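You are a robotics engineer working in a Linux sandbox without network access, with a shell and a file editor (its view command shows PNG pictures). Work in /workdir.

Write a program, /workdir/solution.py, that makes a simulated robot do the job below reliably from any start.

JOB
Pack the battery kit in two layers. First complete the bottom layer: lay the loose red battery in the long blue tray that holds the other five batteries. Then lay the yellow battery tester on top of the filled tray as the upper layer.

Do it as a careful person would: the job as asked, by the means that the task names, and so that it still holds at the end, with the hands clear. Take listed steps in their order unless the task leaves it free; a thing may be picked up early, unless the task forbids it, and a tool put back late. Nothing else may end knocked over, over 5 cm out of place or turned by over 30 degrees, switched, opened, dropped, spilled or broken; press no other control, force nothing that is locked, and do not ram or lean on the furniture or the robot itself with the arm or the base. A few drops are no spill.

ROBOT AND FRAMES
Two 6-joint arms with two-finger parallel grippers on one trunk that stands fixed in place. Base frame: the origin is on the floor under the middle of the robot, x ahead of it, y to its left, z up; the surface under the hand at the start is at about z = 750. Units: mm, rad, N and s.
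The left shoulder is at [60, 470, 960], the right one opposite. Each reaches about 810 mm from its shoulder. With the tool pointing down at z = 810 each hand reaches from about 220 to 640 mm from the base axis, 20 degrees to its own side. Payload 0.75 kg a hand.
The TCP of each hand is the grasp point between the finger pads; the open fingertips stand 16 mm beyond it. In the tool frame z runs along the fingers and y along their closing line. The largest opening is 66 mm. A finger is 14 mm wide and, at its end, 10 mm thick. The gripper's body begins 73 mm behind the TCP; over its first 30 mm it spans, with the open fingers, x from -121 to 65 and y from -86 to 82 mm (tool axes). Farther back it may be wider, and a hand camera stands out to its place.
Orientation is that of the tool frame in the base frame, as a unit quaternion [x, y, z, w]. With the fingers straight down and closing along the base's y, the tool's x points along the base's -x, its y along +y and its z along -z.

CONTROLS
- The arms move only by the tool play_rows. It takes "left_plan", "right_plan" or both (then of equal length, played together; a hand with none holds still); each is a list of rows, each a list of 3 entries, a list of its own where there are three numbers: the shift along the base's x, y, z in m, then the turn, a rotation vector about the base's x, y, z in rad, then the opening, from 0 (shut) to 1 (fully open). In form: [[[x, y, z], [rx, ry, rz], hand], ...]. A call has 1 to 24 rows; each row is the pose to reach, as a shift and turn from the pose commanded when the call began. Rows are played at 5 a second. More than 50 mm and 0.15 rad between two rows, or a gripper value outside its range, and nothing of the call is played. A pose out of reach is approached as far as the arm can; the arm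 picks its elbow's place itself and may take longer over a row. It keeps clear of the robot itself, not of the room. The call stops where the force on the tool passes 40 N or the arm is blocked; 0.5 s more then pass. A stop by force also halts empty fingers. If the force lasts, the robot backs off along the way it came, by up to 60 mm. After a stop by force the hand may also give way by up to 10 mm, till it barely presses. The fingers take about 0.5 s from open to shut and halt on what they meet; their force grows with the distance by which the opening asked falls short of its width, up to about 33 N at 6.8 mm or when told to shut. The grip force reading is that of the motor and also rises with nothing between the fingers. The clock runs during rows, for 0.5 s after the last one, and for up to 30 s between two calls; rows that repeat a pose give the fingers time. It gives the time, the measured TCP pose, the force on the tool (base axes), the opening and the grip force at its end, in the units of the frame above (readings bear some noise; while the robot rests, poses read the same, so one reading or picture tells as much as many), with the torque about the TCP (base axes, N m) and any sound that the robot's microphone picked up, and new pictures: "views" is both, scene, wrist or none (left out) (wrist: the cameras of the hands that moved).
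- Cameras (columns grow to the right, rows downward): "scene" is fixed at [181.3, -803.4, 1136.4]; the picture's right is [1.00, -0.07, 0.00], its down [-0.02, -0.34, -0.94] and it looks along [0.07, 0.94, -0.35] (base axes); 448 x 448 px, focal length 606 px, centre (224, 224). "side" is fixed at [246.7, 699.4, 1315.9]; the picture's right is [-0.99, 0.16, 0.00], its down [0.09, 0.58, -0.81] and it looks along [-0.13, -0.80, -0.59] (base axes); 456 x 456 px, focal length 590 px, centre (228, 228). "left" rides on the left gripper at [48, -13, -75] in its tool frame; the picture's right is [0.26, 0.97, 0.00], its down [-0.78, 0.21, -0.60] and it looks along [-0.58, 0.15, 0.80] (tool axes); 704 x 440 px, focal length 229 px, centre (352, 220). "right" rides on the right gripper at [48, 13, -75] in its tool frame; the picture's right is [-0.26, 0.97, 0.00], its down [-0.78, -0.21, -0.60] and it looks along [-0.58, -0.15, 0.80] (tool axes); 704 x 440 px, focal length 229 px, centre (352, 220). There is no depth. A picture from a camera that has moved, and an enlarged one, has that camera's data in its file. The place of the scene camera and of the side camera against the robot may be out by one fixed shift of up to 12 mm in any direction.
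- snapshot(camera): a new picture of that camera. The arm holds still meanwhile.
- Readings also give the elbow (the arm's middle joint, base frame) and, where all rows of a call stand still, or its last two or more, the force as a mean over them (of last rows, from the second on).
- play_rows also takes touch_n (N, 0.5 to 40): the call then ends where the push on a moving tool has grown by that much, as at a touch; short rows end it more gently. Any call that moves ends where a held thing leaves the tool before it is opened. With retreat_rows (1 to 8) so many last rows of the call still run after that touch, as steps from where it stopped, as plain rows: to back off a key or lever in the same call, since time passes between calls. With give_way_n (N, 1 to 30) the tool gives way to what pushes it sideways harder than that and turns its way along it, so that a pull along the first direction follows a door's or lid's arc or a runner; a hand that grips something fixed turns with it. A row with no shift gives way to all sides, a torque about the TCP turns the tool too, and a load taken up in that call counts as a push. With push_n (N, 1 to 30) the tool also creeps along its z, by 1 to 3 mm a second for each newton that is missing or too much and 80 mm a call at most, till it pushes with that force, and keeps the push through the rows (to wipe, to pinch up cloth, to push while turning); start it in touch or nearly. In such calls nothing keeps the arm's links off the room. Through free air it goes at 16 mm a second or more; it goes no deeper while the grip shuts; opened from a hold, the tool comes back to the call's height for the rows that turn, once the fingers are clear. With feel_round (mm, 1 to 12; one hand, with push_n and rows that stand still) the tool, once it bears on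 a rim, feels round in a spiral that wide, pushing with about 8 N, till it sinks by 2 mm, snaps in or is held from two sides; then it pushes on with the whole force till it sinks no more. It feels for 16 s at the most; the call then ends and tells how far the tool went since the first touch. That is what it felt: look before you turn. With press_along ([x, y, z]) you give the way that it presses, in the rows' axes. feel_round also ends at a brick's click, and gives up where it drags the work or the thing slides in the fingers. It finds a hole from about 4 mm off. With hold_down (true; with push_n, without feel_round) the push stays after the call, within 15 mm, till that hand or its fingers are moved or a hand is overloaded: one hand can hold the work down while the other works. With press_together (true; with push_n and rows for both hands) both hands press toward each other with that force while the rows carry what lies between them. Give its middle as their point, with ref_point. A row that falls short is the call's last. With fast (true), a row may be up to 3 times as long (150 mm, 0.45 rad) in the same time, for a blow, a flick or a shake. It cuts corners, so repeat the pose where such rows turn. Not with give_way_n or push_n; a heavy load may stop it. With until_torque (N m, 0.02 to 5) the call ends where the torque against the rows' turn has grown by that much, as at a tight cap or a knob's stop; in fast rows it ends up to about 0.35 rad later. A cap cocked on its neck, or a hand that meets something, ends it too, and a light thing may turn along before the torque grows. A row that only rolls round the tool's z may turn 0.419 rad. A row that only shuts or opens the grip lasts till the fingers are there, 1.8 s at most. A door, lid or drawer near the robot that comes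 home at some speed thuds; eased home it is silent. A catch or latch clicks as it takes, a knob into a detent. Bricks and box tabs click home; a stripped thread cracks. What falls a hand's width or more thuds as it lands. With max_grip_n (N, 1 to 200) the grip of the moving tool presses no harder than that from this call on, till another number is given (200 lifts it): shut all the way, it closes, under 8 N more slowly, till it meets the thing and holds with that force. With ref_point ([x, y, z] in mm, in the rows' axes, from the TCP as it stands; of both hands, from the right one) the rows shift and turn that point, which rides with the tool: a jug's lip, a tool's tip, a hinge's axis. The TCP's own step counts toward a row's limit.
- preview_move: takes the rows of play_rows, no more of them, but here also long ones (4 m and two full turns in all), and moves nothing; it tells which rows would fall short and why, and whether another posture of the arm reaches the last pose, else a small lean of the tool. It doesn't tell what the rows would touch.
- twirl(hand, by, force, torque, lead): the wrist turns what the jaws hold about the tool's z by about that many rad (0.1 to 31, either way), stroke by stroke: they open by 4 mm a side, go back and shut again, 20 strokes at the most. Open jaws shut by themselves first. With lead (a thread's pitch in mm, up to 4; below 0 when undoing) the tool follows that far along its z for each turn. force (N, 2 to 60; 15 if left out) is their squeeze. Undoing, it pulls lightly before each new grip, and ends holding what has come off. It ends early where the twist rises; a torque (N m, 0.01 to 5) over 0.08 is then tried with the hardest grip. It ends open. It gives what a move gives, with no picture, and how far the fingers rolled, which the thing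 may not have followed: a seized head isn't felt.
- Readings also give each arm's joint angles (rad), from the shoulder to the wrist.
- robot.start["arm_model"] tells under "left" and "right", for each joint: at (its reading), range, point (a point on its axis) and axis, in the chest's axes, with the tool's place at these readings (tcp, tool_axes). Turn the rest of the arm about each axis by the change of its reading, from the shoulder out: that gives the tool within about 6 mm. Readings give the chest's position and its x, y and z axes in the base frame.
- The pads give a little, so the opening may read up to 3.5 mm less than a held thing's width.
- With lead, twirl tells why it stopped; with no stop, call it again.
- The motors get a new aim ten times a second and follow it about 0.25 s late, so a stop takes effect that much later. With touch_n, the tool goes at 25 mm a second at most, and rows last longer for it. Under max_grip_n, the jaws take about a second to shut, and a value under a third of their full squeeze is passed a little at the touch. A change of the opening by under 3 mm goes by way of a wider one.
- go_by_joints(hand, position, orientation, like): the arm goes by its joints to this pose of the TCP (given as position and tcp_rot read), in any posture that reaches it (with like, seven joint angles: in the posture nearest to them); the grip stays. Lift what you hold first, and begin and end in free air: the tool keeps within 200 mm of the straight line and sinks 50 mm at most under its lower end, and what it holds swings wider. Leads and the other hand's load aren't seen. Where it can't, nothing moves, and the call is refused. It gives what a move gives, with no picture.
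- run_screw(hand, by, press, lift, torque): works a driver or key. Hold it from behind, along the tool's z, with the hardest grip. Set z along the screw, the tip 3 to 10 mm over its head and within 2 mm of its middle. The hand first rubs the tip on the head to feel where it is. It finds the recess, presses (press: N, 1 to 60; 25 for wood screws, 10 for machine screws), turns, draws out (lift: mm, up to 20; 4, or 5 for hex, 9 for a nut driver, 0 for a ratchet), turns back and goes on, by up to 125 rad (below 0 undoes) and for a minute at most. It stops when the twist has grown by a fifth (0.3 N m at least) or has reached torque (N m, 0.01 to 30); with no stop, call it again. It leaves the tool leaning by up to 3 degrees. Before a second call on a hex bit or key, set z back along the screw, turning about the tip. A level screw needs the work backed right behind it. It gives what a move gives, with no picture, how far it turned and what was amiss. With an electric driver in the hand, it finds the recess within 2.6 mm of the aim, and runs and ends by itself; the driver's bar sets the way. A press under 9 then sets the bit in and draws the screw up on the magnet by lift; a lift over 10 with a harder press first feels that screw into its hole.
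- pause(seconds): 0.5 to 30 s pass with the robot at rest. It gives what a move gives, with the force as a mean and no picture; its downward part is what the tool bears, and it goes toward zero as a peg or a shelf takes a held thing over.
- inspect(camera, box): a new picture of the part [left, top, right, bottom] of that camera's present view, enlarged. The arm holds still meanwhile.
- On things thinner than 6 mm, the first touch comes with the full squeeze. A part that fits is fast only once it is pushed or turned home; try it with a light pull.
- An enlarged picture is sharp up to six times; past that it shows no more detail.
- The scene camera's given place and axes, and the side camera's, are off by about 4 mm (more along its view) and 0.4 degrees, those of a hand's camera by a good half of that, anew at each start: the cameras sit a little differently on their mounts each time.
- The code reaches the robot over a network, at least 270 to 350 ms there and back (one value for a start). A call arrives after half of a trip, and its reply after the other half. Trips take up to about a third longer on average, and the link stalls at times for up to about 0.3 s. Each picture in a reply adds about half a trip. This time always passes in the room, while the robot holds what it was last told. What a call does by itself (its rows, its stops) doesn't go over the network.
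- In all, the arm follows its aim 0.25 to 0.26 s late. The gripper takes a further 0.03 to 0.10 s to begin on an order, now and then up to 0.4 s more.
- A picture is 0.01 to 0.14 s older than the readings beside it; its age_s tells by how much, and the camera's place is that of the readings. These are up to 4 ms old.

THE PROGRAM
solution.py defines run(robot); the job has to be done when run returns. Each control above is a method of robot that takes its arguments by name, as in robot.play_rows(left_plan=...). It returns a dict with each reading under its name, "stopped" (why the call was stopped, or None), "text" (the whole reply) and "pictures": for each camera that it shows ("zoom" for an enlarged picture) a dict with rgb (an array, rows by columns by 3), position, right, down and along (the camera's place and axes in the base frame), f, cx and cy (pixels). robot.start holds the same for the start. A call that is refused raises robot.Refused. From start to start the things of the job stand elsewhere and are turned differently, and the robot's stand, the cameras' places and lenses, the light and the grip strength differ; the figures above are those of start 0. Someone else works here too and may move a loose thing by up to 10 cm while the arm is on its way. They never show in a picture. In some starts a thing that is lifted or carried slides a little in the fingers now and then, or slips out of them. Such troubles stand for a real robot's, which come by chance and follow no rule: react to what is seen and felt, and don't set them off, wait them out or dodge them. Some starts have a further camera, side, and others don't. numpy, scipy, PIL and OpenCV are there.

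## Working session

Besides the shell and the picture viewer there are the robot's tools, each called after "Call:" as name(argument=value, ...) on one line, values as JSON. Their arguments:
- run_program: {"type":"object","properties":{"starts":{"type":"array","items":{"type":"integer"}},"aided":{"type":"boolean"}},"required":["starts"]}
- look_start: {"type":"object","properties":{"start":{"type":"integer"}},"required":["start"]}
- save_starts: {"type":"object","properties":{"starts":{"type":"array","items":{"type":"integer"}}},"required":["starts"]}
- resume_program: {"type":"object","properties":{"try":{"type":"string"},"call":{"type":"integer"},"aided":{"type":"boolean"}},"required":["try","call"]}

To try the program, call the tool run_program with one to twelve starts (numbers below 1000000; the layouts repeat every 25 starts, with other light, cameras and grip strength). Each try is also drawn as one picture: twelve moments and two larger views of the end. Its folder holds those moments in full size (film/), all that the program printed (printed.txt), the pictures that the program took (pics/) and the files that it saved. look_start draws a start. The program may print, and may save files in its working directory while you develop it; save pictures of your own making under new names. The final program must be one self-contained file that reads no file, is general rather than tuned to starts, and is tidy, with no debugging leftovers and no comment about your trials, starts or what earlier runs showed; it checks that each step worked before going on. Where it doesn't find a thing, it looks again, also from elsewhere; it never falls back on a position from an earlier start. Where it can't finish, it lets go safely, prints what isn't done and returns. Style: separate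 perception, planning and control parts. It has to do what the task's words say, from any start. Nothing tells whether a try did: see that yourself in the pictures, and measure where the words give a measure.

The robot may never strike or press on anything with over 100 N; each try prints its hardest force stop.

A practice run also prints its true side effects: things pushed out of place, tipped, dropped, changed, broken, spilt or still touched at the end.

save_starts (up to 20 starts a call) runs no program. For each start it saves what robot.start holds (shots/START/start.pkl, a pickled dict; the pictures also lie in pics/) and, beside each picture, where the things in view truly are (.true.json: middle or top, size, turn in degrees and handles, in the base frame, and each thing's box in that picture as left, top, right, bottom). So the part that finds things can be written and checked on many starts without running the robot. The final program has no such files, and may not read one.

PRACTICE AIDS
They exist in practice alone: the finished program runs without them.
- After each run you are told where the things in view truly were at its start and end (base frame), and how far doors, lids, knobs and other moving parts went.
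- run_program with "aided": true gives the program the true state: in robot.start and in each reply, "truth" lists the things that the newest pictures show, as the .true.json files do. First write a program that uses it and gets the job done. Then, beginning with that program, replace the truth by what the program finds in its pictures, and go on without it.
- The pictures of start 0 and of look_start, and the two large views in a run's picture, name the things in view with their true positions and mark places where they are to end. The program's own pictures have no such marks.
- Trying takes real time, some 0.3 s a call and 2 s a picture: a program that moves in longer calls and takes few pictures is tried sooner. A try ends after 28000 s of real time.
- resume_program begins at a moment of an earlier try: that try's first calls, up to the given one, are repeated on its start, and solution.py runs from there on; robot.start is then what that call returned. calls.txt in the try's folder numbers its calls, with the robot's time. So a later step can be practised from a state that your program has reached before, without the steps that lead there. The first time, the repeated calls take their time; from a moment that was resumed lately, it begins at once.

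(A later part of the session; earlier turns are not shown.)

Call:
run_program(starts=[1,2,6])

```text
start 1: the program ran to its end; ended at 274 s after 130 calls; force stops 0; side effects: none; picture: runs/007_start1/film.png
truly, at the start (base frame, mm): rechargeable battery middle [309.0, -337.0, 757.0], turned -16.0 degrees; battery tray top [327.0, -68.0, 753.0], turned 37.0 degrees; battery tester middle [396.0, 136.0, 763.0], turned -56.0 degrees; battery tray middle [327.0, -68.0, 760.0], turned 37.0 degrees; red game controller right stick middle [571.0, -231.0, 801.0], turned to 0.0 degrees (shut -22.0, open 22.0); red game controller button 3 middle [580.0, -257.0, 791.0], slid to -0.0 (shut 0.0, open 2.0); sponge middle [518.0, -375.0, 766.0]; red game controller button 2 middle [591.0, -268.0, 789.0], slid to -0.0 (shut 0.0, open 2.0); red game controller button 4 middle [591.0, -246.0, 789.0], slid to -0.0 (shut 0.0, open 2.0); red game controller button 1 middle [601.0, -257.0, 787.0], slid to -0.0 (shut 0.0, open 2.0); red game controller direction pad middle [569.0, -179.0, 794.0], slid to -0.0 (shut 0.0, open 2.0); red game controller middle [557.0, -205.0, 771.0], turned -90.0 degrees; battery tester button middle [361.0, 112.0, 778.0], slid to -0.0 (shut 0.0, open 2.0); red game controller right shoulder button middle [614.0, -254.0, 773.0], slid to -0.0 (shut 0.0, open 2.0); rechargeable battery middle [386.0, -26.0, 761.0], turned 61.0 degrees; red game controller left stick middle [593.0, -153.0, 796.0], turned to 0.0 degrees (shut -22.0, open 22.0)
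truly, at the end (base frame, mm): rechargeable battery middle [356.0, -51.0, 761.0], turned 47.0 degrees; battery tray top [327.0, -68.0, 753.0], turned 37.0 degrees; battery tester middle [330.0, -64.0, 780.0], turned 129.0 degrees; battery tray middle [327.0, -68.0, 760.0], turned 37.0 degrees; sponge middle [518.0, -375.0, 766.0]; usb stick middle [498.0, 230.0, 754.0], turned -74.0 degrees; rechargeable battery middle [260.0, -111.0, 761.0], turned 39.0 degrees; rechargeable battery middle [281.0, -108.0, 761.0], turned 41.0 degrees; mug middle [560.0, -505.0, 797.0], turned -150.0 degrees; red game controller right stick middle [571.0, -231.0, 801.0], turned to 0.0 degrees (shut -22.0, open 22.0); rechargeable battery middle [304.0, -82.0, 761.0], turned 20.0 degrees; rechargeable battery middle [337.0, -71.0, 761.0], turned 47.0 degrees; print button middle [632.0, -396.0, 803.0], slid to -0.0 (shut 0.0, open 2.0); red game controller middle [557.0, -205.0, 771.0], turned -90.0 degrees; red game controller direction pad middle [569.0, -179.0, 794.0], slid to -0.0 (shut 0.0, open 2.0); lid middle [620.0, -605.0, 960.0], turned -90.0 degrees
truly, parts that move: red game controller right stick turns from -22 (shut) to 22 (open) degrees: 0 at the start, 0 to 0 on the way, 0 at the end; red game controller button 3 slides from 0 (shut) to 2 (open) mm: -0 at the start, -0 to -0 on the way, -0 at the end; red game controller button 2 slides from 0 (shut) to 2 (open) mm: -0 at the start, -0 to -0 on the way, -0 at the end; red game controller button 4 slides from 0 (shut) to 2 (open) mm: -0 at the start, -0 to -0 on the way, -0 at the end; red game controller button 1 slides from 0 (shut) to 2 (open) mm: -0 at the start, -0 to -0 on the way, -0 at the end; red game controller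 direction pad slides from 0 (shut) to 2 (open) mm: -0 at the start, -0 to -0 on the way, -0 at the end; battery tester button slides from 0 (shut) to 2 (open) mm: -0 at the start, -0 to -0 on the way, -0 at the end; red game controller right shoulder button slides from 0 (shut) to 2 (open) mm: -0 at the start, -0 to -0 on the way, -0 at the end
   !! 27 stopped in row 9 (right hand): the force on the tool changed by as much as was asked; the commanded pose now lies on the row's line, as far along as the tool got ["right joints allow a turn about the tool's z of: [3.84, -2.094]", "stopped in row 9 (right hand): the force on the tool changed by as much as was asked; the commanded pose now lies on the row's line, as far along as the tool got"]
== packed battery True [33.5 -4.7 10.6] 99 [-5.6 -0. ]
Starting over: the tester is no longer seen where it was.
   !! 82 stopped in row 9 (left hand): the held thing left the tool; the commanded pose is now the measured one ["left joints allow a turn about the tool's z of: [4.712, -1.396]", 'stopped in row 9 (left hand): the held thing left the tool; the commanded pose is now the measured one']
Starting over: the tester has slipped out of the fingers.
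== packed tester True [ 4.5  1.6 16.7] 2 [ 0.2 -0.1]
The kit is packed.

start 2: the program ran to its end; ended at 208 s after 118 calls; force stops 0; side effects: none; picture: runs/007_start2/film.png
truly, at the start (base frame, mm): rechargeable battery middle [269.0, -253.0, 757.0], turned -41.0 degrees; battery tray top [347.0, 52.0, 753.0], turned 24.0 degrees; battery tester middle [374.0, 198.0, 763.0], turned -63.0 degrees; battery tray middle [347.0, 52.0, 760.0], turned 24.0 degrees; battery tester button middle [337.0, 179.0, 778.0], slid to -0.0 (shut 0.0, open 2.0); rechargeable battery middle [414.0, 80.0, 761.0], turned 48.0 degrees; red game controller direction pad middle [569.0, -179.0, 794.0], slid to -0.0 (shut 0.0, open 2.0); red game controller right stick middle [571.0, -231.0, 801.0], turned to 0.0 degrees (shut -22.0, open 22.0); usb stick middle [498.0, 230.0, 754.0], turned -74.0 degrees; rechargeable battery middle [361.0, 51.0, 761.0], turned 30.0 degrees; red game controller middle [557.0, -205.0, 771.0], turned -90.0 degrees; rechargeable battery middle [321.0, 44.0, 761.0], turned 7.0 degrees; red game controller left stick middle [593.0, -153.0, 796.0], turned to 0.0 degrees (shut -22.0, open 22.0); rechargeable battery middle [293.0, 24.0, 761.0], turned 28.0 degrees; marker pen middle [525.0, -40.0, 759.0], turned -102.0 degrees; clone button middle [610.0, -100.0, 811.0], slid to -0.0 (shut 0.0, open 2.0)
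truly, at the end (base frame, mm): rechargeable battery middle [376.0, 71.0, 761.0], turned -150.0 degrees; battery tray top [340.0, 46.0, 753.0], turned 25.0 degrees; battery tester middle [331.0, 46.0, 781.0], turned -66.0 degrees; battery tray middle [340.0, 46.0, 760.0], turned 25.0 degrees; sponge middle [518.0, -375.0, 766.0]; usb stick middle [498.0, 230.0, 754.0], turned -74.0 degrees; mug middle [560.0, -505.0, 797.0], turned -150.0 degrees; red game controller right stick middle [571.0, -231.0, 801.0], turned to 0.0 degrees (shut -22.0, open 22.0); print button middle [632.0, -396.0, 803.0], slid to -0.0 (shut 0.0, open 2.0); lid middle [620.0, -605.0, 960.0], turned -90.0 degrees; red game controller middle [557.0, -205.0, 771.0], turned -90.0 degrees; red game controller direction pad middle [569.0, -179.0, 794.0], slid to -0.0 (shut 0.0, open 2.0); rechargeable battery middle [414.0, 79.0, 761.0], turned 40.0 degrees; battery charger middle [590.0, 230.0, 763.0], turned -96.0 degrees; battery tester button middle [293.0, 29.0, 796.0], slid to -0.0 (shut 0.0, open 2.0); rechargeable battery middle [355.0, 46.0, 761.0], turned 30.0 degrees
truly, parts that move: battery tester button slides from 0 (shut) to 2 (open) mm: -0 at the start, -0 to -0 on the way, -0 at the end; red game controller direction pad slides from 0 (shut) to 2 (open) mm: -0 at the start, -0 to -0 on the way, -0 at the end; red game controller right stick turns from -22 (shut) to 22 (open) degrees: 0 at the start, 0 to 0 on the way, 0 at the end; red game controller left stick turns from -22 (shut) to 22 (open) degrees: 0 at the start, 0 to 0 on the way, 0 at the end; clone button slides from 0 (shut) to 2 (open) mm: -0 at the start, -0 to -0 on the way, -0 at the end; print button slides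 from 0 (shut) to 2 (open) mm: -0 at the start, -0 to -0 on the way, -0 at the end; duplicator power switch turns from -9 (shut) to 9 (open) degrees: -9 at the start, -9 to -9 on the way, -9 at the end
== packed battery True [42.6  3.3 11.3] -83 [-5.2  0. ]
Starting over: the tester is no longer seen where it was.
== packed tester True [-7.7  2.1 17.2] -180 [-0.1  4.8]
The kit is packed.

start 6: the program ran to its end; ended at 638 s after 315 calls; force stops 0; side effects: none; picture: runs/007_start6/film.png
truly, at the start (base frame, mm): rechargeable battery middle [433.0, -251.0, 757.0], turned -159.0 degrees; battery tray top [387.0, -47.0, 753.0], turned 38.0 degrees; battery tester middle [468.0, 178.0, 763.0], turned 176.0 degrees; battery tray middle [387.0, -47.0, 760.0], turned 38.0 degrees; battery tester button middle [471.0, 220.0, 778.0], slid to -0.0 (shut 0.0, open 2.0); rechargeable battery middle [445.0, -3.0, 761.0], turned 62.0 degrees; usb stick middle [548.0, 180.0, 754.0], turned -74.0 degrees; rechargeable battery middle [401.0, -45.0, 761.0], turned 44.0 degrees; rechargeable battery middle [364.0, -61.0, 761.0], turned 21.0 degrees; red game controller right stick middle [621.0, -281.0, 801.0], turned to 0.0 degrees (shut -22.0, open 22.0); rechargeable battery middle [342.0, -88.0, 761.0], turned 42.0 degrees; rechargeable battery middle [321.0, -91.0, 761.0], turned 40.0 degrees; solid state drive middle [600.0, 35.0, 753.0], turned -104.0 degrees; red game controller direction pad middle [619.0, -229.0, 794.0], slid to -0.0 (shut 0.0, open 2.0); sponge middle [568.0, -425.0, 766.0]; battery charger middle [640.0, 180.0, 763.0], turned -96.0 degrees
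truly, at the end (base frame, mm): rechargeable battery middle [413.0, -29.0, 761.0], turned -138.0 degrees; battery tray top [387.0, -47.0, 753.0], turned 38.0 degrees; battery tester middle [390.0, -47.0, 780.0], turned 128.0 degrees; battery tray middle [387.0, -47.0, 760.0], turned 38.0 degrees; sponge middle [568.0, -425.0, 766.0]; rechargeable battery middle [321.0, -91.0, 761.0], turned 40.0 degrees; rechargeable battery middle [342.0, -88.0, 761.0], turned 42.0 degrees; red game controller right stick middle [621.0, -281.0, 801.0], turned to 0.0 degrees (shut -22.0, open 22.0); usb stick middle [548.0, 180.0, 754.0], turned -74.0 degrees; rechargeable battery middle [364.0, -61.0, 761.0], turned 22.0 degrees; red game controller middle [607.0, -255.0, 771.0], turned -90.0 degrees; rechargeable battery middle [395.0, -50.0, 761.0], turned 43.0 degrees; mug middle [610.0, -555.0, 797.0], turned -150.0 degrees; battery tester button middle [423.0, -21.0, 795.0], slid to -0.0 (shut 0.0, open 2.0)
truly, parts that move: battery tester button slides from 0 (shut) to 2 (open) mm: -0 at the start, -0 to -0 on the way, -0 at the end; red game controller right stick turns from -22 (shut) to 22 (open) degrees: 0 at the start, 0 to 0 on the way, 0 at the end; red game controller direction pad slides from 0 (shut) to 2 (open) mm: -0 at the start, -0 to -0 on the way, -0 at the end; red game controller left stick turns from -22 (shut) to 22 (open) degrees: 0 at the start, 0 to 0 on the way, 0 at the end; clone button slides from 0 (shut) to 2 (open) mm: -0 at the start, -0 to -0 on the way, -0 at the end; print button slides from 0 (shut) to 2 (open) mm: -0 at the start, -0 to -0 on the way, -0 at the end; duplicator power switch turns from -9 (shut) to 9 (open) degrees: -9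 at the start, -9 to -9 on the way, -9 at the end; red game controller home button slides from 0 (shut) to 2 (open) mm: -0 at the start, -0 to -0 on the way, -0 at the end
   !! 49 stopped in row 9 (right hand): the force on the tool changed by as much as was asked; the commanded pose now lies on the row's line, as far along as the tool got ["right joints allow a turn about the tool's z of: [4.538, -1.571]", "stopped in row 9 (right hand): the force on the tool changed by as much as was asked; the commanded pose now lies on the row's line, as far along as the tool got"]
== packed battery True [36.9 -0.9 12.2] -86 [2.5 0. ]
Starting over: the tester is no longer seen where it was.
   !! 99 stopped in row 11 (left hand): the held thing left the tool; the commanded pose is now the measured one ["left joints allow a turn about the tool's z of: [1.571, -4.538]", 'stopped in row 11 (left hand): the held thing left the tool; the commanded pose is now the measured one']
Starting over: the tester has slipped out of the fingers.
   !! 133 stopped in row 5 (left hand): the force on the tool changed by as much as was asked; the commanded pose now lies on the row's line, as far along as the tool got ["left joints allow a turn about the tool's z of: [1.396, -4.538]", "stopped in row 5 (left hand): the force on the tool changed by as much as was asked; the commanded pose now lies on the row's line, as far along as the tool got"]
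   !! 134 stopped in row 3 (left hand): the force on the tool changed by as much as was asked; the commanded pose now lies on the row's line, as far along as the tool got ["left joints allow a turn about the tool's z of: [1.396, -4.712]", "stopped in row 3 (left hand): the force on the tool changed by as much as was asked; the commanded pose now lies on the row's line, as far along as the tool got"]
Starting over: the tester did not get down to its place.
   !! 169 stopped in row 11 (left hand): the held thing left the tool; the commanded pose is now the measured one ["left joints allow a turn about the tool's z of: [1.396, -4.538]", 'stopped in row 11 (left hand): the held thing left the tool; the commanded pose is now the measured one']
Starting over: the tester has slipped out of the fingers.
   !! 196 stopped in row 9 (left hand): the held thing left the tool; the commanded pose is now the measured one ["left joints allow a turn about the tool's z of: [1.396, -4.712]", 'stopped in row 9 (left hand): the held thing left the tool; the commanded pose is now the measured one']
Starting over: the tester has slipped out of the fingers.
Not done: the tester is not on top of the tray.
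```

```bash
cd /workdir; sed -n '/== packed battery/,$p' runs/007_start6/log.txt | cut -c1-175 | grep -v 'tray z2\|survey\|== gap' | head -150
```

```text
== packed battery True [36.9 -0.9 12.2] -86 [2.5 0. ]
 mv c63 t102.3 r [ 290. -380. 1000.] err [ 2.8  5.9 20.7] rot [-3.3  0.5  0.6] F [10.7, 6.4, 2.6] w 65.8 
  fit#39 c65 tester z7.1 sup 0.92 vis 1.00 str 1.2 t [470.3 170.6 750. ] yaw 86.2 tilt [0.  0.2] dz 3.3 w [-0.1 -0.3]
  fit#40 c65 tester z7.1 sup 0.52 vis 1.00 str 1.0 t [468.5 170.  750. ] yaw -93.7 tilt [-0.  -0.2] dz 4.1 w [-0.1 -0.2]
== choose_grip tester -> ('left', 1.0, 10, 0) 
 mv c66 t107.0 r [ 290. -380. 1000.] err [-1.3 -1.3  1.4] rot [-0.3  0.3 -0.7] F [11.2, 5.6, 4.6] w 65.8 
 mv c68 t113.1 l [472.  189.5 871.5] err [-2.2  3.5 -0.5] rot [-0.6  1.2  0.5] F [-12.5, 7.8, -0.3] w 66.2 
  fit#41 c70 tester z2.1 sup 0.96 vis 0.96 str 1.0 t [468.2 183.2 750. ] yaw 86.1 tilt [0. 0.] dz 2.0 w [-2.8 -1.6]
  fit#42 c70 tester z2.1 sup 0.58 vis 0.96 str 1.5 t [468.2 179.6 750. ] yaw -93.9 tilt [-0. -0.] dz 0.2 w [-4.9 -1.6]
== choose_grip tester -> ('left', 1.0, 20, 0) 
== choose_grip tester -> ('left', 1.0, 20, 0) 
 mv c71 t119.2 l [471.1 202.9 824. ] err [-0.3 -4.9  2.8] rot [-0.1 -0.3 -0.4] F [2.4, -1.5, 5.5] w 66.2 
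  fit#43 c72 tester z1.9 sup 0.04 vis 1.00 str 1.3 t [463.7 178.8 750. ] yaw 87.3 tilt [ 0. -0.] dz 1.9 w [-2.8 -1.7]
Starting over: the tester is no longer seen where it was.
 mv c73 t122.7 l [470.6 199.4 872.9] err [ -5.4   1.4 -21.1] rot [ 0.9  2.1 -0.2] F [-0.6, -0.3, -9.4] w 66.2 
 mv c75 t128.9 l [ 290.  380. 1000.] err [ 8.9 -4.3 19.3] rot [ 3.  -0.1 -1. ] F [10.8, -4.2, 0.2] w 66.2 
 mv c77 t135.8 r [389.7 -52.4 885. ] err [-0.9 -3.7 -2.2] rot [-0.2  2.  -0.6] F [-13.8, -17.9, -1.8] w 65.8 
 mv c82 t144.6 r [ 290. -380. 1000.] err [1.3 5.8 1.3] rot [-1.1  0.8  1.1] F [12.0, 6.2, 1.2] w 65.8 
 mv c83 t146.6 l [ 290.  380. 1000.] err [-1.1  1.3 -0.7] rot [0.  0.5 0.3] F [10.7, -5.3, 4.5] w 66.2 
  fit#45 c85 tester z6.2 sup 0.96 vis 0.95 str 1.2 t [502.8 249.8 750. ] yaw 88.2 tilt [-0.   0.2] dz 4.8 w [-0.  -0.3]
  fit#46 c85 tester z6.2 sup 0.50 vis 0.96 str 1.1 t [501.7 249.  750. ] yaw -91.8 tilt [-0.  -0.2] dz 5.4 w [-0.1 -0.2]
== choose_grip tester -> ('left', 1.0, 20, 0) 
 mv c87 t155.3 l [507.6 283.3 866.7] err [-2.9  0.5  0.4] rot [-1.   1.2  0. ] F [-14.0, 1.7, 1.4] w 66.2 
  fit#47 c89 tester z2.2 sup 0.97 vis 0.99 str 0.4 t [499.7 259.5 750. ] yaw 87.5 tilt [-0.  0.] dz 2.3 w [-2.3 -2.3]
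  fit#48 c89 tester z2.2 sup 0.51 vis 0.99 str 0.8 t [499.6 258.5 750. ] yaw -92.5 tilt [-0.1 -0. ] dz 1.7 w [-3.  -2.2]
== choose_grip tester -> ('left', 1.0, 20, 0) 
== choose_grip tester -> ('left', 1.0, 20, 0) 
 mv c90 t161.4 l [502.6 279.7 823.5] err [2.4 0.5 2.1] rot [-0.4 -0.3  0.2] F [3.1, -0.9, 5.1] w 66.2 
  fit#49 c91 tester z1.9 sup 0.95 vis 1.00 str 0.4 t [499.3 258.7 750. ] yaw 87.3 tilt [-0.1  0. ] dz 2.3 w [-2.1 -2.3]
 mv c92 t164.8 l [499.4 262.3 796.2] err [-0.8 -1.6  0.7] rot [-0.1 -0.1 -0.4] F [4.0, -0.2, 4.8] w 66.2 
 mv c93 t166.9 l [499.4 262.3 796.2] err [-1.4 -1.7 -0.7] rot [0.  0.2 0.1] F [-0.5, 0.3, 5.3] w 66.2 
 mv c94 t168.9 l [499.4 262.3 795.5] err [-1.   0.5 -1.2] rot [ 0.   0.2 -0. ] F [-8.7, 2.0, 4.1] w 66.2 
  fit#50 c95 tester z1.6 sup 0.96 vis 0.97 str 0.6 t [499.5 258.3 750.1] yaw 87.3 tilt [-0.1  0. ] dz 2.1 w [-2.1 -2.3]
 mv c96 t172.6 l [499.6 261.8 771.4] err [-0.6  1.   1.3] rot [-0.1  0.1  0.2] F [-5.4, 1.1, 4.8] w 66.2 T
 mv c97 t174.6 l [499.2 262.6 771.4] err [-0.7  0.1 -0.6] rot [ 0.1  0.2 -0. ] F [-7.7, 3.5, 5.5] w 66.2 T
== lower -> -0.6 66.2
== grasp tester ->  49.7
   !! 99 stopped in row 11 (left hand): the held thing left the tool; the commanded pose is now the measured one ["left joints allow a turn about the tool's z of: [1.571, -4.5
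Starting over: the tester has slipped out of the fingers.
 mv c100 t182.2 l [497.3 262.7 872. ] err [ -3.    0.4 -14.6] rot [ 0.4  1.6 -0.1] F [0.1, 0.0, -8.3] w 0.0 
 mv c102 t188.4 l [ 290.  380. 1000.] err [ 7.8 -2.6 18.2] rot [ 3.3  0.2 -1.1] F [9.8, -4.4, 1.1] w 0.0 
 mv c105 t197.1 r [389.1 -52.2 885. ] err [-1.8 -4.8 -1.9] rot [-0.3  1.1 -0.5] F [-13.6, -17.4, -2.1] w 65.8 
 mv c110 t206.0 r [ 290. -380. 1000.] err [0.9 5.  0.7] rot [-0.8  1.   0.6] F [11.6, 5.8, 2.5] w 65.8 
  fit#52 c112 tester z6.2 sup 0.96 vis 0.96 str 1.3 t [494.9 256.2 750. ] yaw 85.4 tilt [-0.   0.2] dz 5.1 w [-0.  -0.3]
  fit#53 c112 tester z6.2 sup 0.49 vis 0.96 str 1.0 t [492.9 255.2 750. ] yaw -94.6 tilt [-0.  -0.1] dz 5.6 w [-0.1 -0.2]
== choose_grip tester -> ('left', 1.0, 20, 0) 
 mv c114 t214.5 l [502.2 290.3 866.3] err [-5.2  1.3 -0.2] rot [-0.4  1.2  0.3] F [-14.6, 2.1, 1.0] w 66.1 
  fit#54 c116 tester z2.2 sup 0.96 vis 1.00 str 0.5 t [492.3 266.4 750. ] yaw 84.7 tilt [ 0.1 -0. ] dz 2.1 w [-2.2 -2.4]
  fit#55 c116 tester z2.2 sup 0.46 vis 1.00 str 1.3 t [492.3 265.8 750. ] yaw -95.3 tilt [-0.2  0. ] dz 1.8 w [-2.6 -2.4]
== choose_grip tester -> ('left', 1.0, 20, 0) 
== choose_grip tester -> ('left', 1.0, 20, 0) 
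 mv c117 t220.7 l [496.4 286.5 823.7] err [3.2 0.1 3.7] rot [-0.3  0.1  0.1] F [3.4, 0.1, 5.2] w 66.1 
  fit#56 c118 tester z1.9 sup 0.95 vis 1.00 str 0.3 t [491.9 265.5 750. ] yaw 84.5 tilt [-0. -0.] dz 2.0 w [-2.1 -2.4]
 mv c119 t224.2 l [492.1 269.  796.5] err [ 0.2 -1.7  1.6] rot [-0.1 -0.1 -0.3] F [3.9, 0.2, 4.7] w 66.1 
 mv c120 t226.2 l [492.1 269.  796.5] err [-0.8 -1.6 -0.5] rot [ 0.1  0.1 -0. ] F [2.3, -0.2, 5.4] w 66.1 
 mv c121 t228.2 l [492.1 269.  796. ] err [ 0.3 -0.7 -2.1] rot [-0.2 -0.4 -0.3] F [2.8, -1.6, 4.0] w 66.1 
  fit#57 c122 tester z1.6 sup 0.92 vis 0.95 str 0.5 t [492.  264.9 750. ] yaw 84.5 tilt [-0.1  0. ] dz 1.9 w [-2.  -2.4]
 mv c123 t231.8 l [492.3 268.5 771.7] err [-1.2  0.5  0.6] rot [-0.1  0.1  0.2] F [-0.5, 0.4, 4.5] w 66.1 T
== lower -> 0.6 66.1
== grasp tester ->  49.9
 mv c125 t236.5 l [491.2 269.  855.9] err [ -4.5   1.4 -20.5] rot [0.9 2.2 0.4] F [-0.4, -0.5, -9.2] w 49.9 
  fit#58 c126 tester z1.4 sup 0.95 vis 0.83 str 0.6 t [ 2.9  0.1 23.6] yaw 0.1 tilt [-19.9  -0.1] dz 0.0 w [-0.  0.]
 mv c127 t242.0 l [344.5  52.5 837.2] err [ 4.3  1.8 16.8] rot [-1.5 -0.7 -0.1] F [-8.6, 10.4, 2.6] w 49.9 
  fit#59 c128 tester z1.0 sup 0.80 vis 0.82 str 0.3 t [ 3.1  0.2 23.6] yaw 0.2 tilt [-20.1   0.1] dz 0.0 w [ 0. -0.]
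  fit#60 c128 tray z1.0 sup 1.00 vis 0.24 str 1.2 t [385.9 -41.1 750. ] yaw 37.0 tilt [-0.  0.] dz 3.1 w [-3.5 -1.7]
 mv c129 t245.6 l [387.7 -34.8 836.5] err [ 0.3 -3.3 -2.6] rot [-0.3 -0.2 -0.2] F [-17.3, 22.8, -0.2] w 49.9 
  fit#61 c130 tester z1.0 sup 0.88 vis 0.83 str 0.2 t [ 3.1  0.1 23.7] yaw -0.0 tilt [-20.   -0.1] dz -0.0 w [-0.  0.]
  fit#62 c130 tray z1.0 sup 1.00 vis 0.17 str 0.5 t [387.2 -42.7 750. ] yaw 38.4 tilt [0. 0.] dz 4.2 w [-3.4 -1.4]
 mv c131 t248.6 l [388.8 -36.3 815.7] err [-0.5 -1.4  3.5] rot [-0.1 -0.2 -0.2] F [0.7, 0.7, 3.2] w 49.9 
  fit#63 c132 tester z1.0 sup 0.87 vis 0.83 str 0.2 t [ 3.1  0.1 23.7] yaw -0.0 tilt [-20.   -0.1] dz 0.0 w [-0. -0.]
  fit#64 c132 tray z1.0 sup 1.00 vis 0.16 str 0.1 t [387.  -42.5 750. ] yaw 38.5 tilt [-0.  0.] dz 4.2 w [-3.4 -1.4]
   !! 133 stopped in row 5 (left hand): the force on the tool changed by as much as was asked; the commanded pose now lies on the row's line, as far along as the tool got ["le
 mv c133 t251.3 l [388.6 -36.1 790.6] err [-1.8 -0.2 13. ] rot [0.6 0.8 0.1] F [-5.3, 8.5, -2.6] w 49.9 T STOP
   !! 134 stopped in row 3 (left hand): the force on the tool changed by as much as was asked; the commanded pose now lies on the row's line, as far along as the tool got ["le
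 mv c134 t252.7 l [388.4 -36.1 790.6] err [-1.2 -0.5 16. ] rot [ 0.1 -0.1 -0. ] F [-2.1, 1.6, 0.4] w 49.9 T STOP
== lower -> 16.6 49.9
Starting over: the tester did not get down to its place.
 mv c136 t256.3 l [387.  -36.8 855.2] err [ -0.3   0.6 -17.7] rot [-0.1  0.1  0.5] F [12.6, -15.7, -6.5] w 49.9 
 mv c138 t262.4 l [491.1 269.  831. ] err [-2.7 -4.6 13.5] rot [ 0.4 -0.9 -0.3] F [15.7, -5.3, -5.4] w 49.9 
 mv c139 t265.2 l [491.1 269.  797.3] err [ 3.9 -0.4 18.4] rot [-0.7 -1.8  0.2] F [1.8, -1.8, 4.8] w 49.9 
 mv c140 t267.4 l [491.1 269.  797.3] err [-3.1  1.3 -3.2] rot [-0.2  0.2  0.1] F [-14.2, 3.2, 2.4] w 49.9 
 mv c141 t269.4 l [491.1 269.  794.1] err [ 0.7 -0.1 -0.8] rot [-0.1  0.1 -0. ] F [-15.6, 4.1, 2.2] w 49.9 
 mv c142 t272.3 l [491.1 269.  772.3] err [1.2 0.  1.5] rot [ 0.2 -0.  -0. ] F [-3.4, 2.2, 4.7] w 49.9 T
 mv c143 t274.3 l [492.1 269.  772.3] err [-0.   0.3  0.4] rot [0. 0. 0.] F [-3.3, 1.9, 4.4] w 49.9 T
== lower -> 0.4 49.9
== release ->  61.3
 mv c145 t279.6 l [491.7 269.8 873.5] err [ -2.6  -0.1 -18. ] rot [ 0.4  1.6 -0. ] F [-0.3, 0.0, -7.6] w 61.3 
 mv c147 t286.0 l [ 290.  380. 1000.] err [ 7.3 -2.6 16.4] rot [ 3.   0.1 -1. ] F [10.9, -5.7, 2.9] w 61.3 
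 mv c150 t294.7 r [387.  -42.5 885. ] err [-1.7 -4.  -4.6] rot [-0.6  1.4 -0.7] F [-14.1, -17.8, -1.7] w 65.8 
 mv c155 t303.5 r [ 290. -380. 1000.] err [1.9 5.3 2.3] rot [-1.3  0.9  0.7] F [11.0, 5.1, 1.2] w 65.8 
  fit#66 c157 tester z6.2 sup 0.95 vis 0.96 str 1.2 t [494.5 256.5 750. ] yaw 85.7 tilt [-0.   0.2] dz 4.9 w [-0.  -0.3]
  fit#67 c157 tester z6.2 sup 0.50 vis 0.96 str 1.1 t [492.8 255.5 750. ] yaw -94.3 tilt [-0.  -0.2] dz 5.5 w [-0.1 -0.2]
== choose_grip tester -> ('left', 1.0, 20, 0) 
 mv c159 t312.4 l [502.4 290.7 864.1] err [-5.2  0.9 -0. ] rot [-0.6  1.1  0. ] F [-14.9, 2.0, 1.3] w 65.5 
  fit#68 c161 tester z2.2 sup 0.95 vis 1.00 str 0.6 t [492.  266.3 750. ] yaw 85.0 tilt [ 0. -0.] dz 2.2 w [-2.3 -2.6]
  fit#69 c161 tester z2.2 sup 0.50 vis 1.00 str 1.0 t [491.8 264.9 750. ] yaw -95.0 tilt [-0.  0.] dz 1.2 w [-3.2 -2.5]
== choose_grip tester -> ('left', 1.0, 20, 0) 
== choose_grip tester -> ('left', 1.0, 20, 0) 
 mv c162 t318.3 l [496.  286.4 823.6] err [ 4.  -0.   3.7] rot [-0.   0.2  0.3] F [3.1, 0.5, 5.8] w 65.5 
  fit#70 c163 tester z1.9 sup 0.95 vis 1.00 str 0.5 t [491.4 266.  750.1] yaw 84.8 tilt [-0. -0.] dz 1.9 w [-2.2 -2.5]
 mv c164 t321.6 l [491.7 269.5 796.6] err [-0.1 -1.3 -0.8] rot [-0.1  0.  -0.2] F [0.5, 0.8, 4.5] w 65.5 
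  fit#71 c165 tester z1.7 sup 0.92 vis 0.94 str 0.6 t [491.3 265.5 750. ] yaw 84.8 tilt [-0.1 -0. ] dz 2.0 w [-2.  -2.4]
 mv c166 t325.2 l [491.5 269.  771.5] err [-0.3 -1.1  2.2] rot [-0.   0.1  0.1] F [2.9, 0.3, 5.3] w 65.5 T
 mv c167 t327.2 l [491.5 268.2 771.5] err [-0.8 -0.2 -0.7] rot [-0.  -0.  -0.1] F [2.9, -0.3, 5.0] w 65.5 T
== lower -> -0.7 65.5
== grasp tester ->  49.5
   !! 169 stopped in row 11 (left hand): the held thing left the tool; the commanded pose is now the measured one ["left joints allow a turn about the tool's z of: [1.396, -4.
Starting over: the tester has slipped out of the fingers.
 mv c170 t334.2 l [483.9 268.9 872. ] err [ -3.1   0.4 -13.4] rot [ 0.3  1.7 -0.1] F [-0.8, 0.0, -8.3] w 0.0 
 mv c172 t340.5 l [ 290.  380. 1000.] err [ 8.  -3.8 16.7] rot [ 3.3  0.5 -1. ] F [10.8, -5.2, 2.0] w 0.0 
 mv c175 t349.2 r [389.  -52.  884.9] err [-2.7 -4.6 -2.5] rot [-0.5  1.1 -0.3] F [-13.7, -16.5, -1.6] w 65.8 
 mv c180 t358.0 r [ 290. -380. 1000.] err [2.7 6.5 2.2] rot [-1.1  0.8  0.9] F [11.2, 5.5, 1.7] w 65.8 
  fit#73 c182 tester z6.4 sup 0.95 vis 1.00 str 1.2 t [469.2 259.8 750. ] yaw 83.7 tilt [-0.   0.2] dz 4.9 w [-0.1 -0.3]
  fit#74 c182 tester z6.4 sup 0.50 vis 1.00 str 0.9 t [466.7 259.3 750. ] yaw -96.2 tilt [ 0.  -0.1] dz 5.8 w [-0.  -0.1]
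== choose_grip tester -> ('left', 1.0, 20, 0) 
 mv c184 t367.1 l [477.5 293.7 866.4] err [-5.2  1.4  0.9] rot [-0.6  1.3  0.3] F [-14.2, 3.4, 0.5] w 66.1 
  fit#75 c186 tester z2.2 sup 0.95 vis 1.00 str 0.3 t [466.5 269.9 750. ] yaw 82.9 tilt [ 0. -0.] dz 2.0 w [-2.1 -2.4]
  fit#76 c186 tester z2.2 sup 0.45 vis 1.00 str 1.1 t [466.3 269.3 750. ] yaw -97.1 tilt [-0.2  0. ] dz 1.8 w [-2.5 -2.3]
== choose_grip tester -> ('left', 1.0, 20, 0) 
== choose_grip tester -> ('left', 1.0, 20, 0) 
 mv c187 t373.2 l [471.2 290.  823.7] err [3.2 0.7 4.4] rot [ 0.  -0.3 -0. ] F [2.9, 0.0, 6.7] w 66.1 
  fit#77 c188 tester z1.9 sup 0.95 vis 1.00 str 0.3 t [466.2 269.1 750. ] yaw 82.8 tilt [-0. -0.] dz 1.9 w [-2.  -2.4]
 mv c189 t376.7 l [466.5 272.6 796.6] err [ 0.5 -0.6 -1.3] rot [-0.  -0.1 -0.1] F [1.8, 0.1, 5.3] w 66.1 
  fit#78 c190 tester z1.6 sup 0.91 vis 0.94 str 0.6 t [466.2 268.7 750. ] yaw 82.6 tilt [-0.1  0. ] dz 1.7 w [-2.  -2.3]
 mv c191 t380.4 l [466.5 272.2 771.8] err [-0.9 -1.9  1.9] rot [-0.  -0.   0.1] F [3.0, 0.4, 4.5] w 66.1 T
 mv c192 t382.4 l [465.8 270.5 771.8] err [-0.9 -0.  -1. ] rot [-0.   0.1 -0.1] F [-0.1, 1.0, 4.7] w 66.1 T
== lower -> -1.0 66.1
== grasp tester ->  49.5
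 mv c194 t387.0 l [465.  270.3 853.9] err [ -6.4   1.2 -19.2] rot [ 0.5  2.3 -0.1] F [-0.1, -0.5, -9.2] w 49.5 
  fit#79 c195 tester z1.4 sup 0.92 vis 0.82 str 0.7 t [ 4.4  0.1 21.8] yaw 0.3 tilt [-19.5  -0.2] dz -0.0 w [-0.  0.]
   !! 196 stopped in row 9 (left hand): the held thing left the tool; the commanded pose is now the measured one ["left joints allow a turn about the tool's z of: [1.396, -4.7
Starting over: the tester has slipped out of the fingers.
 mv c197 t393.0 l [412.5 175.9 872. ] err [ -3.7   3.3 -13.2] rot [0.9 1.7 0.1] F [-0.6, -0.5, -9.4] w 0.0 
 mv c199 t400.0 l [ 290.  380. 1000.] err [ 5.7 -3.  13.4] rot [ 3.2  0.8 -1.1] F [4.1, -1.5, -5.2] w 0.0 
 mv c202 t408.7 r [389.3 -52.4 885. ] err [-2.1 -4.2 -4.5] rot [-0.5  1.2 -0.5] F [-3.4, -5.3, 2.5] w 65.8 
 mv c207 t417.5 r [ 290. -380. 1000.] err [1.9 5.9 3.3] rot [-1.3  0.5  0.5] F [11.2, 5.4, 1.6] w 65.8 
  fit#81 c209 tester z7.0 sup 0.93 vis 1.00 str 0.9 t [485.  209.1 750. ] yaw 76.7 tilt [-0.   0.2] dz 3.1 w [-0.1 -0.2]
  fit#82 c209 tester z7.0 sup 0.53 vis 1.00 str 1.1 t [484.3 207.9 750. ] yaw -103.4 tilt [-0.1 -0.2] dz 3.2 w [-0.2 -0.2]
== choose_grip tester -> ('left', 1.0, 20, 0) 
 mv c211 t426.9 l [497.5 242.2 866.5] err [-2.6  2.   1. ] rot [-1.   1.6 -0.3] F [-15.9, 4.7, -0.2] w 66.3 
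  fit#83 c213 tester z2.2 sup 0.97 vis 0.99 str 0.8 t [481.7 220.2 750. ] yaw 76.0 tilt [0.1 0. ] dz 2.2 w [-2.4 -2.2]
  fit#84 c213 tester z2.2 sup 0.44 vis 0.99 str 1.7 t [481.5 219.5 750. ] yaw -103.9 tilt [-0.2  0. ] dz 1.8 w [-3. -2.]
== choose_grip tester -> ('left', 1.0, 20, 0) 
== choose_grip tester -> ('left', 1.0, 20, 0) 
 mv c214 t433.0 l [488.8 239.5 823.5] err [ 3.3 -1.1  5.5] rot [-0.2 -0.1  0.3] F [3.3, -1.5, 5.9] w 66.3 
  fit#85 c215 tester z1.9 sup 0.95 vis 1.00 str 0.2 t [481.5 219.8 750. ] yaw 75.9 tilt [-0. -0.] dz 2.1 w [-2.5 -2.2]
 mv c216 t436.4 l [482.2 223.2 796.4] err [ 0.3 -1.4 -0.9] rot [-0.   0.  -0.1] F [3.3, -0.1, 5.4] w 66.3 
  fit#86 c217 tester z1.7 sup 0.92 vis 0.94 str 0.4 t [481.4 219.4 750. ] yaw 75.8 tilt [-0. -0.] dz 2.0 w [-2.4 -2. ]
 mv c218 t440.0 l [482.2 222.9 771.5] err [-1.  -0.9  0.6] rot [-0.   0.2 -0. ] F [2.5, -0.5, 5.6] w 66.3 T
== lower -> 0.6 66.3
```

View /workdir/runs/007_start6/film.png

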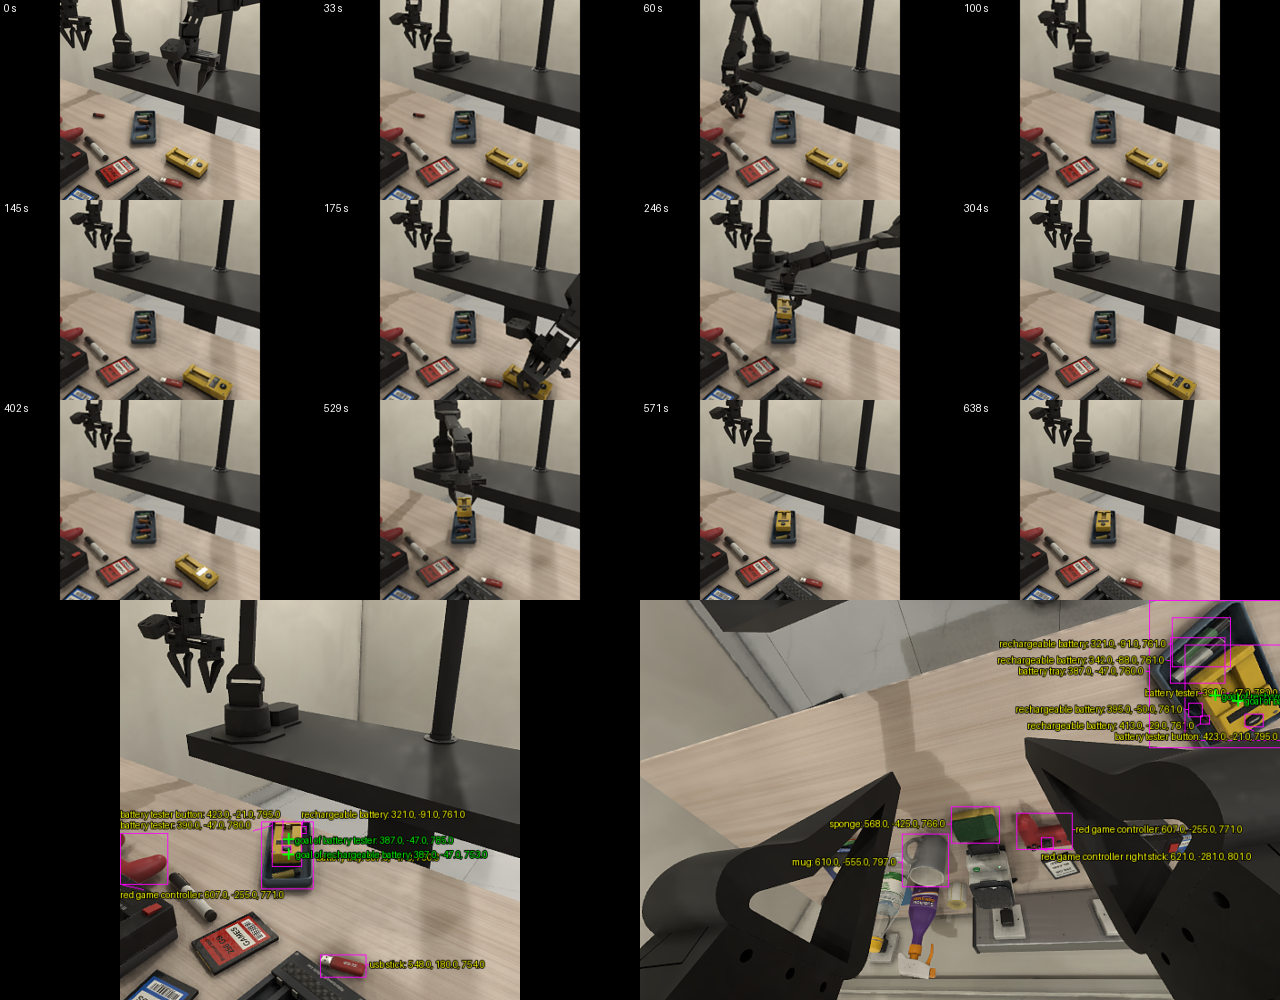

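```bash
cd /workdir; sed -n '/mv c218 /,$p' runs/007_start6/log.txt | cut -c1-165 | grep -v 'survey\|== gap\|choose' | head -70
```

```text
 mv c218 t440.0 l [482.2 222.9 771.5] err [-1.  -0.9  0.6] rot [-0.   0.2 -0. ] F [2.5, -0.5, 5.6] w 66.3 T
== lower -> 0.6 66.3
== grasp tester ->  49.4
 mv c220 t444.7 l [481.1 222.1 855.8] err [ -5.3   1.2 -22.8] rot [ 1.   2.5 -0. ] F [-0.5, -0.1, -9.2] w 49.4 
  fit#87 c221 tester z1.4 sup 0.95 vis 0.82 str 1.0 t [ 3.6  0.1 22.9] yaw 0.5 tilt [-19.5  -0.2] dz 0.0 w [-0.  0.]
 mv c222 t449.7 l [343.7  51.9 836.9] err [ 3.4  1.5 11.3] rot [-0.9 -0.4 -0.2] F [-3.3, 6.4, -0.7] w 49.4 
  fit#88 c223 tester z1.0 sup 0.83 vis 0.82 str 0.6 t [ 3.7  0.1 22.8] yaw 0.6 tilt [-19.7  -0.1] dz 0.0 w [-0. -0.]
  fit#89 c223 tray z1.0 sup 1.00 vis 0.35 str 1.2 t [385.7 -41.4 750. ] yaw 37.3 tilt [-0.  0.] dz 3.3 w [-3.5 -1.5]
 mv c224 t453.4 l [386.6 -35.7 836. ] err [ 1.2 -5.   4.7] rot [-1.  -0.8 -0.1] F [-17.8, 22.0, -0.6] w 49.4 
  fit#90 c225 tester z1.0 sup 0.88 vis 0.81 str 0.5 t [ 3.7  0.1 22.9] yaw 0.5 tilt [-19.7  -0.3] dz -0.0 w [-0. -0.]
  fit#91 c225 tray z1.0 sup 1.00 vis 0.17 str 0.5 t [387.2 -43.2 750. ] yaw 38.5 tilt [0. 0.] dz 3.7 w [-3.5 -1.2]
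 mv c226 t456.8 l [388.  -37.4 815.8] err [-2.8 -1.5  3.8] rot [-0.1  0.1 -0.6] F [-0.8, 1.6, 4.0] w 49.4 
 mv c227 t458.8 l [388.  -37.4 815.8] err [-1.4 -0.8 -0.2] rot [0.1 0.1 0.3] F [-1.6, 2.5, 4.2] w 49.4 
 mv c228 t460.8 l [388.  -37.4 815.6] err [-0.4 -0.1 -1.1] rot [0. 0. 0.] F [-10.2, 11.2, 2.8] w 49.4 
  fit#92 c229 tester z1.0 sup 0.91 vis 0.81 str 0.5 t [ 3.7  0.1 22.9] yaw 0.4 tilt [-19.8  -0.3] dz 0.0 w [-0. -0.]
  fit#93 c229 tray z1.0 sup 1.00 vis 0.15 str 0.4 t [386.8 -42.7 750. ] yaw 38.4 tilt [-0.  0.] dz 4.0 w [-3.5 -1.3]
 mv c230 t464.5 l [387.6 -36.9 790.4] err [ 1.9 -1.1  1.4] rot [-0.1 -0.3  0.2] F [1.7, -1.8, 4.4] w 49.4 T
 mv c231 t466.5 l [389.3 -37.8 790.4] err [ 0.1 -0.1  0.4] rot [-0.  -0.  -0.1] F [2.4, -2.8, 4.1] w 49.4 T
== lower -> 0.4 49.4
== release ->  61.8
 mv c233 t471.2 l [388.6 -38.5 875.3] err [ -1.7   2.4 -25.5] rot [0.2 0.3 0.6] F [11.7, -16.0, -5.9] w 61.8 
 mv c235 t479.1 l [ 290.  380. 1000.] err [ 5.2 -6.3 28.1] rot [ 3.4  0.5 -1.1] F [9.2, -5.0, 3.7] w 61.8 
 mv c238 t487.6 r [386.8 -42.7 885. ] err [-2.9 -5.  -1.7] rot [-0.6  1.4 -0.5] F [-7.4, -10.1, 0.7] w 65.8 
  fit#94 c240 tray z2.2 sup 1.00 vis 0.92 str 0.8 t [388.9 -52.2 750. ] yaw 38.7 tilt [-0.  -0.1] dz 0.0 w [ 0.5 -1.4]
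  fit#95 c242 tester z2.9 sup 0.58 vis 1.00 str 0.7 t [384.3 -46.7 765.5] yaw 40.7 tilt [-0.2  6.3] dz 0.1 w [ 0.5 -1.5]
  fit#96 c242 tester z2.9 sup 0.39 vis 1.00 str 1.0 t [384.3 -46.2 764. ] yaw -140.2 tilt [-6.  -6.7] dz 0.1 w [ 0.5 -1.4]
 mv c244 t497.8 r [ 290. -380. 1000.] err [2.8 4.9 2. ] rot [-1.1  0.8  0.7] F [10.6, 5.3, 0.9] w 65.8 
 mv c245 t499.8 l [ 290.  380. 1000.] err [-2.3  2.1 -0.5] rot [0.5 0.5 0.2] F [9.4, -5.1, 4.1] w 65.7 
  fit#97 c247 tester z12.8 sup 0.95 vis 1.00 str 1.9 t [383.4 -52.7 750. ] yaw 40.5 tilt [-0.  0.] dz -10.4 w [ 0.1 -0.3]
  fit#98 c247 tester z12.8 sup 0.65 vis 1.00 str 2.1 t [382.5 -53.5 750.1] yaw -139.5 tilt [-0.2 -0. ] dz -13.7 w [-0.  -0.1]
 mv c248 t506.3 r [386.1 -51.9 872.1] err [-3.4 -4.4 -1. ] rot [ 0.3 -0.1 -0.6] F [-11.1, -14.5, -0.6] w 65.8 
  fit#99 c250 tester z2.1 sup 0.95 vis 1.00 str 8.0 t [385.5 -48.9 750.6] yaw 40.4 tilt [-0. -0.] dz -16.5 w [ 0.3 -1.2]
  fit#100 c250 tester z2.1 sup 0.39 vis 1.00 str 6.4 t [385.6 -48.3 750.5] yaw -139.3 tilt [0. 0.] dz -13.2 w [ 0.6 -1.5]
  fit#101 c250 tester z2.1 sup 0.95 vis 1.00 str 2.1 t [385.8 -48.8 766.3] yaw 40.4 tilt [ 0.  -0.1] dz -1.1 w [ 0.5 -1.5]
  fit#102 c250 tester z2.1 sup 0.50 vis 1.00 str 2.1 t [387.9 -49.  765.7] yaw -139.4 tilt [-3.7  4.9] dz -1.0 w [ 0.5 -1.4]
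 mv c251 t511.0 r [387.1 -48.2 844.4] err [ 0.6  1.1 -0.7] rot [-0.1 -0.  -0.2] F [-12.8, -18.0, 0.2] w 65.8 
  fit#103 c252 tester z1.7 sup 0.96 vis 1.00 str 0.0 t [385.8 -48.7 766.3] yaw 40.4 tilt [ 0.1 -0.3] dz -1.1 w [ 0.5 -1.5]
 mv c253 t514.3 r [385.7 -48.6 814.4] err [1.4 2.2 3.7] rot [ 0.3 -0.1  0.1] F [2.6, 2.4, 5.2] w 65.8 
 mv c254 t516.3 r [385.7 -48.6 814.4] err [ 0.   0.3 -1.9] rot [-0.1 -0.   0. ] F [3.3, 2.7, 4.9] w 65.8 
  fit#104 c255 tester z1.5 sup 0.99 vis 1.00 str 0.1 t [385.7 -48.9 766.1] yaw 40.3 tilt [ 0.1 -0.6] dz -1.1 w [ 0.5 -1.5]
 mv c256 t519.9 r [385.5 -48.8 789.3] err [0.2 0.7 1.1] rot [ 0.1 -0.1  0.2] F [2.6, 2.9, 4.5] w 65.8 T
 mv c257 t521.9 r [385.6 -48.2 789.3] err [-0.5 -0.9 -1.3] rot [-0.1  0.2 -0. ] F [-2.3, -2.9, 4.0] w 65.8 T
== lower -> -1.3 65.8
== grasp tester ->  49.5
 mv c259 t526.4 r [385.2 -49.1 851.4] err [ -4.4  -5.1 -27. ] rot [-2.2  1.6  0.3] F [0.5, -0.8, -8.9] w 49.2 
 mv c260 t528.7 r [380.8 -54.2 853.8] err [ 1.   1.6 -0.3] rot [0. 0. 0.] F [1.6, 2.4, -8.3] w 49.2 
  fit#105 c261 tester z1.3 sup 0.99 vis 0.88 str 6.2 t [-1.9  0.2 32.9] yaw -180.0 tilt [-2.3 -0.8] dz -0.0 w [0. 0.]
  fit#106 c261 tester z1.3 sup 0.99 vis 0.88 str 1.7 t [-1.9  0.1 33. ] yaw -180.0 tilt [-2.4 -0.7] dz -0.0 w [0. 0.]
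 mv c262 t532.7 r [296.4 -81.3 844.6] err [ 3.1  0.6 10.4] rot [ 0.2 -0.6  0.4] F [10.3, 15.5, -4.3] w 49.2 
  fit#107 c263 tester z1.0 sup 0.97 vis 0.88 str 0.4 t [-1.9 -0.1 33. ] yaw -179.9 tilt [-2.6 -0.3] dz -0.0 w [0. 0.]
  fit#108 c263 tray z1.0 sup 1.00 vis 0.41 str 0.3 t [388.8 -51.9 750. ] yaw 38.4 tilt [0. 0.] dz -0.7 w [ 0.5 -1.6]
 mv c264 t536.4 r [388.5 -52.2 844.8] err [-2.5  3.9 12.4] rot [ 1.4 -0.8 -0.4] F [-14.7, -17.9, -1.7] w 49.2 
  fit#109 c265 tester z1.0 sup 1.00 vis 0.88 str 0.6 t [-1.9  0.1 33. ] yaw 180.0 tilt [-2.5 -0.6] dz -0.0 w [ 0. -0.]
  fit#110 c265 tray z1.0 sup 0.00 vis 0.00 str 0.0 t [388.8 -51.9 750. ] yaw 38.4 tilt [0. 0.] dz -0.7 w [ 0.4 -1.6]
 mv c266 t539.8 r [388.5 -52.2 826.4] err [1.2 1.4 2.6] rot [ 0.4  0.2 -0. ] F [-6.2, -5.4, 3.2] w 49.2 
 mv c267 t541.8 r [388.5 -52.2 826.4] err [ 0.8  0.3 -1.3] rot [0. 0. 0.] F [4.8, 5.3, 3.6] w 49.2 
  fit#111 c268 tester z1.0 sup 1.00 vis 0.87 str 0.7 t [-1.9  0.2 33.1] yaw 180.0 tilt [-2.4 -0.6] dz -0.0 w [ 0. -0.]
  fit#112 c268 tray z1.0 sup 1.00 vis 0.15 str 0.4 t [388.6 -51.7 750. ] yaw 38.6 tilt [0. 0.] dz 0.1 w [ 0.2 -1.5]
 mv c269 t545.4 r [388.2 -52.1 800.7] err [1.5 0.2 2.8] rot [ 0.   0.  -0.1] F [3.0, 4.0, 4.6] w 49.2 T
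 mv c270 t547.5 r [389.3 -52.1 800.7] err [0.4 0.2 0.1] rot [ 0.1 -0.1 -0. ] F [1.7, 1.7, 3.4] w 49.2 T
== lower -> 0.1 49.2
== release ->  61.9
 mv c272 t552.3 r [389.6 -52.  871.7] err [ -3.7  -4.2 -25. ] rot [-2.1  1.7  0.1] F [0.9, -0.8, -8.6] w 61.9 
 mv c274 t558.2 r [388.6 -51.7 885. ] err [0.8 2.9 4.4] rot [-0.5  4.3 -0.2] F [3.1, 4.1, -4.7] w 61.9 
  fit#113 c277 tray z2.1 sup 0.97 vis 0.93 str 0.3 t [389.5 -52.6 750. ] yaw 38.7 tilt [-0.  0.] dz -0.3 w [ 0.1 -1.7]
  fit#114 c279 tester z2.9 sup 0.60 vis 1.00 str 0.8 t [388.8 -49.7 765. ] yaw 38.9 tilt [-0.3  6.6] dz -0.3 w [ 0.1 -1.7]
  fit#115 c279 tester z2.9 sup 0.37 vis 1.00 str 1.0 t [389.5 -50.  765.6] yaw -143.3 tilt [-6.8 -6.6] dz -0.3 w [ 0.1 -1.7]
 mv c281 t570.5 r [ 290. -380. 1000.] err [ 4.2  6.6 20.3] rot [-3.3  0.1  0.8] F [11.6, 6.7, 2.7] w 66.0 
  fit#116 c283 tester z12.8 sup 0.92 vis 1.00 str 1.9 t [386.9 -57.  750. ] yaw 38.3 tilt [-0.1  0.1] dz -8.8 w [ 0.2 -0.4]
  fit#117 c283 tester z12.8 sup 0.59 vis 1.00 str 1.8 t [385.3 -59.  750. ] yaw -141.9 tilt [-0.  -0.1] dz -9.6 w [ 0.  -0.3]
```

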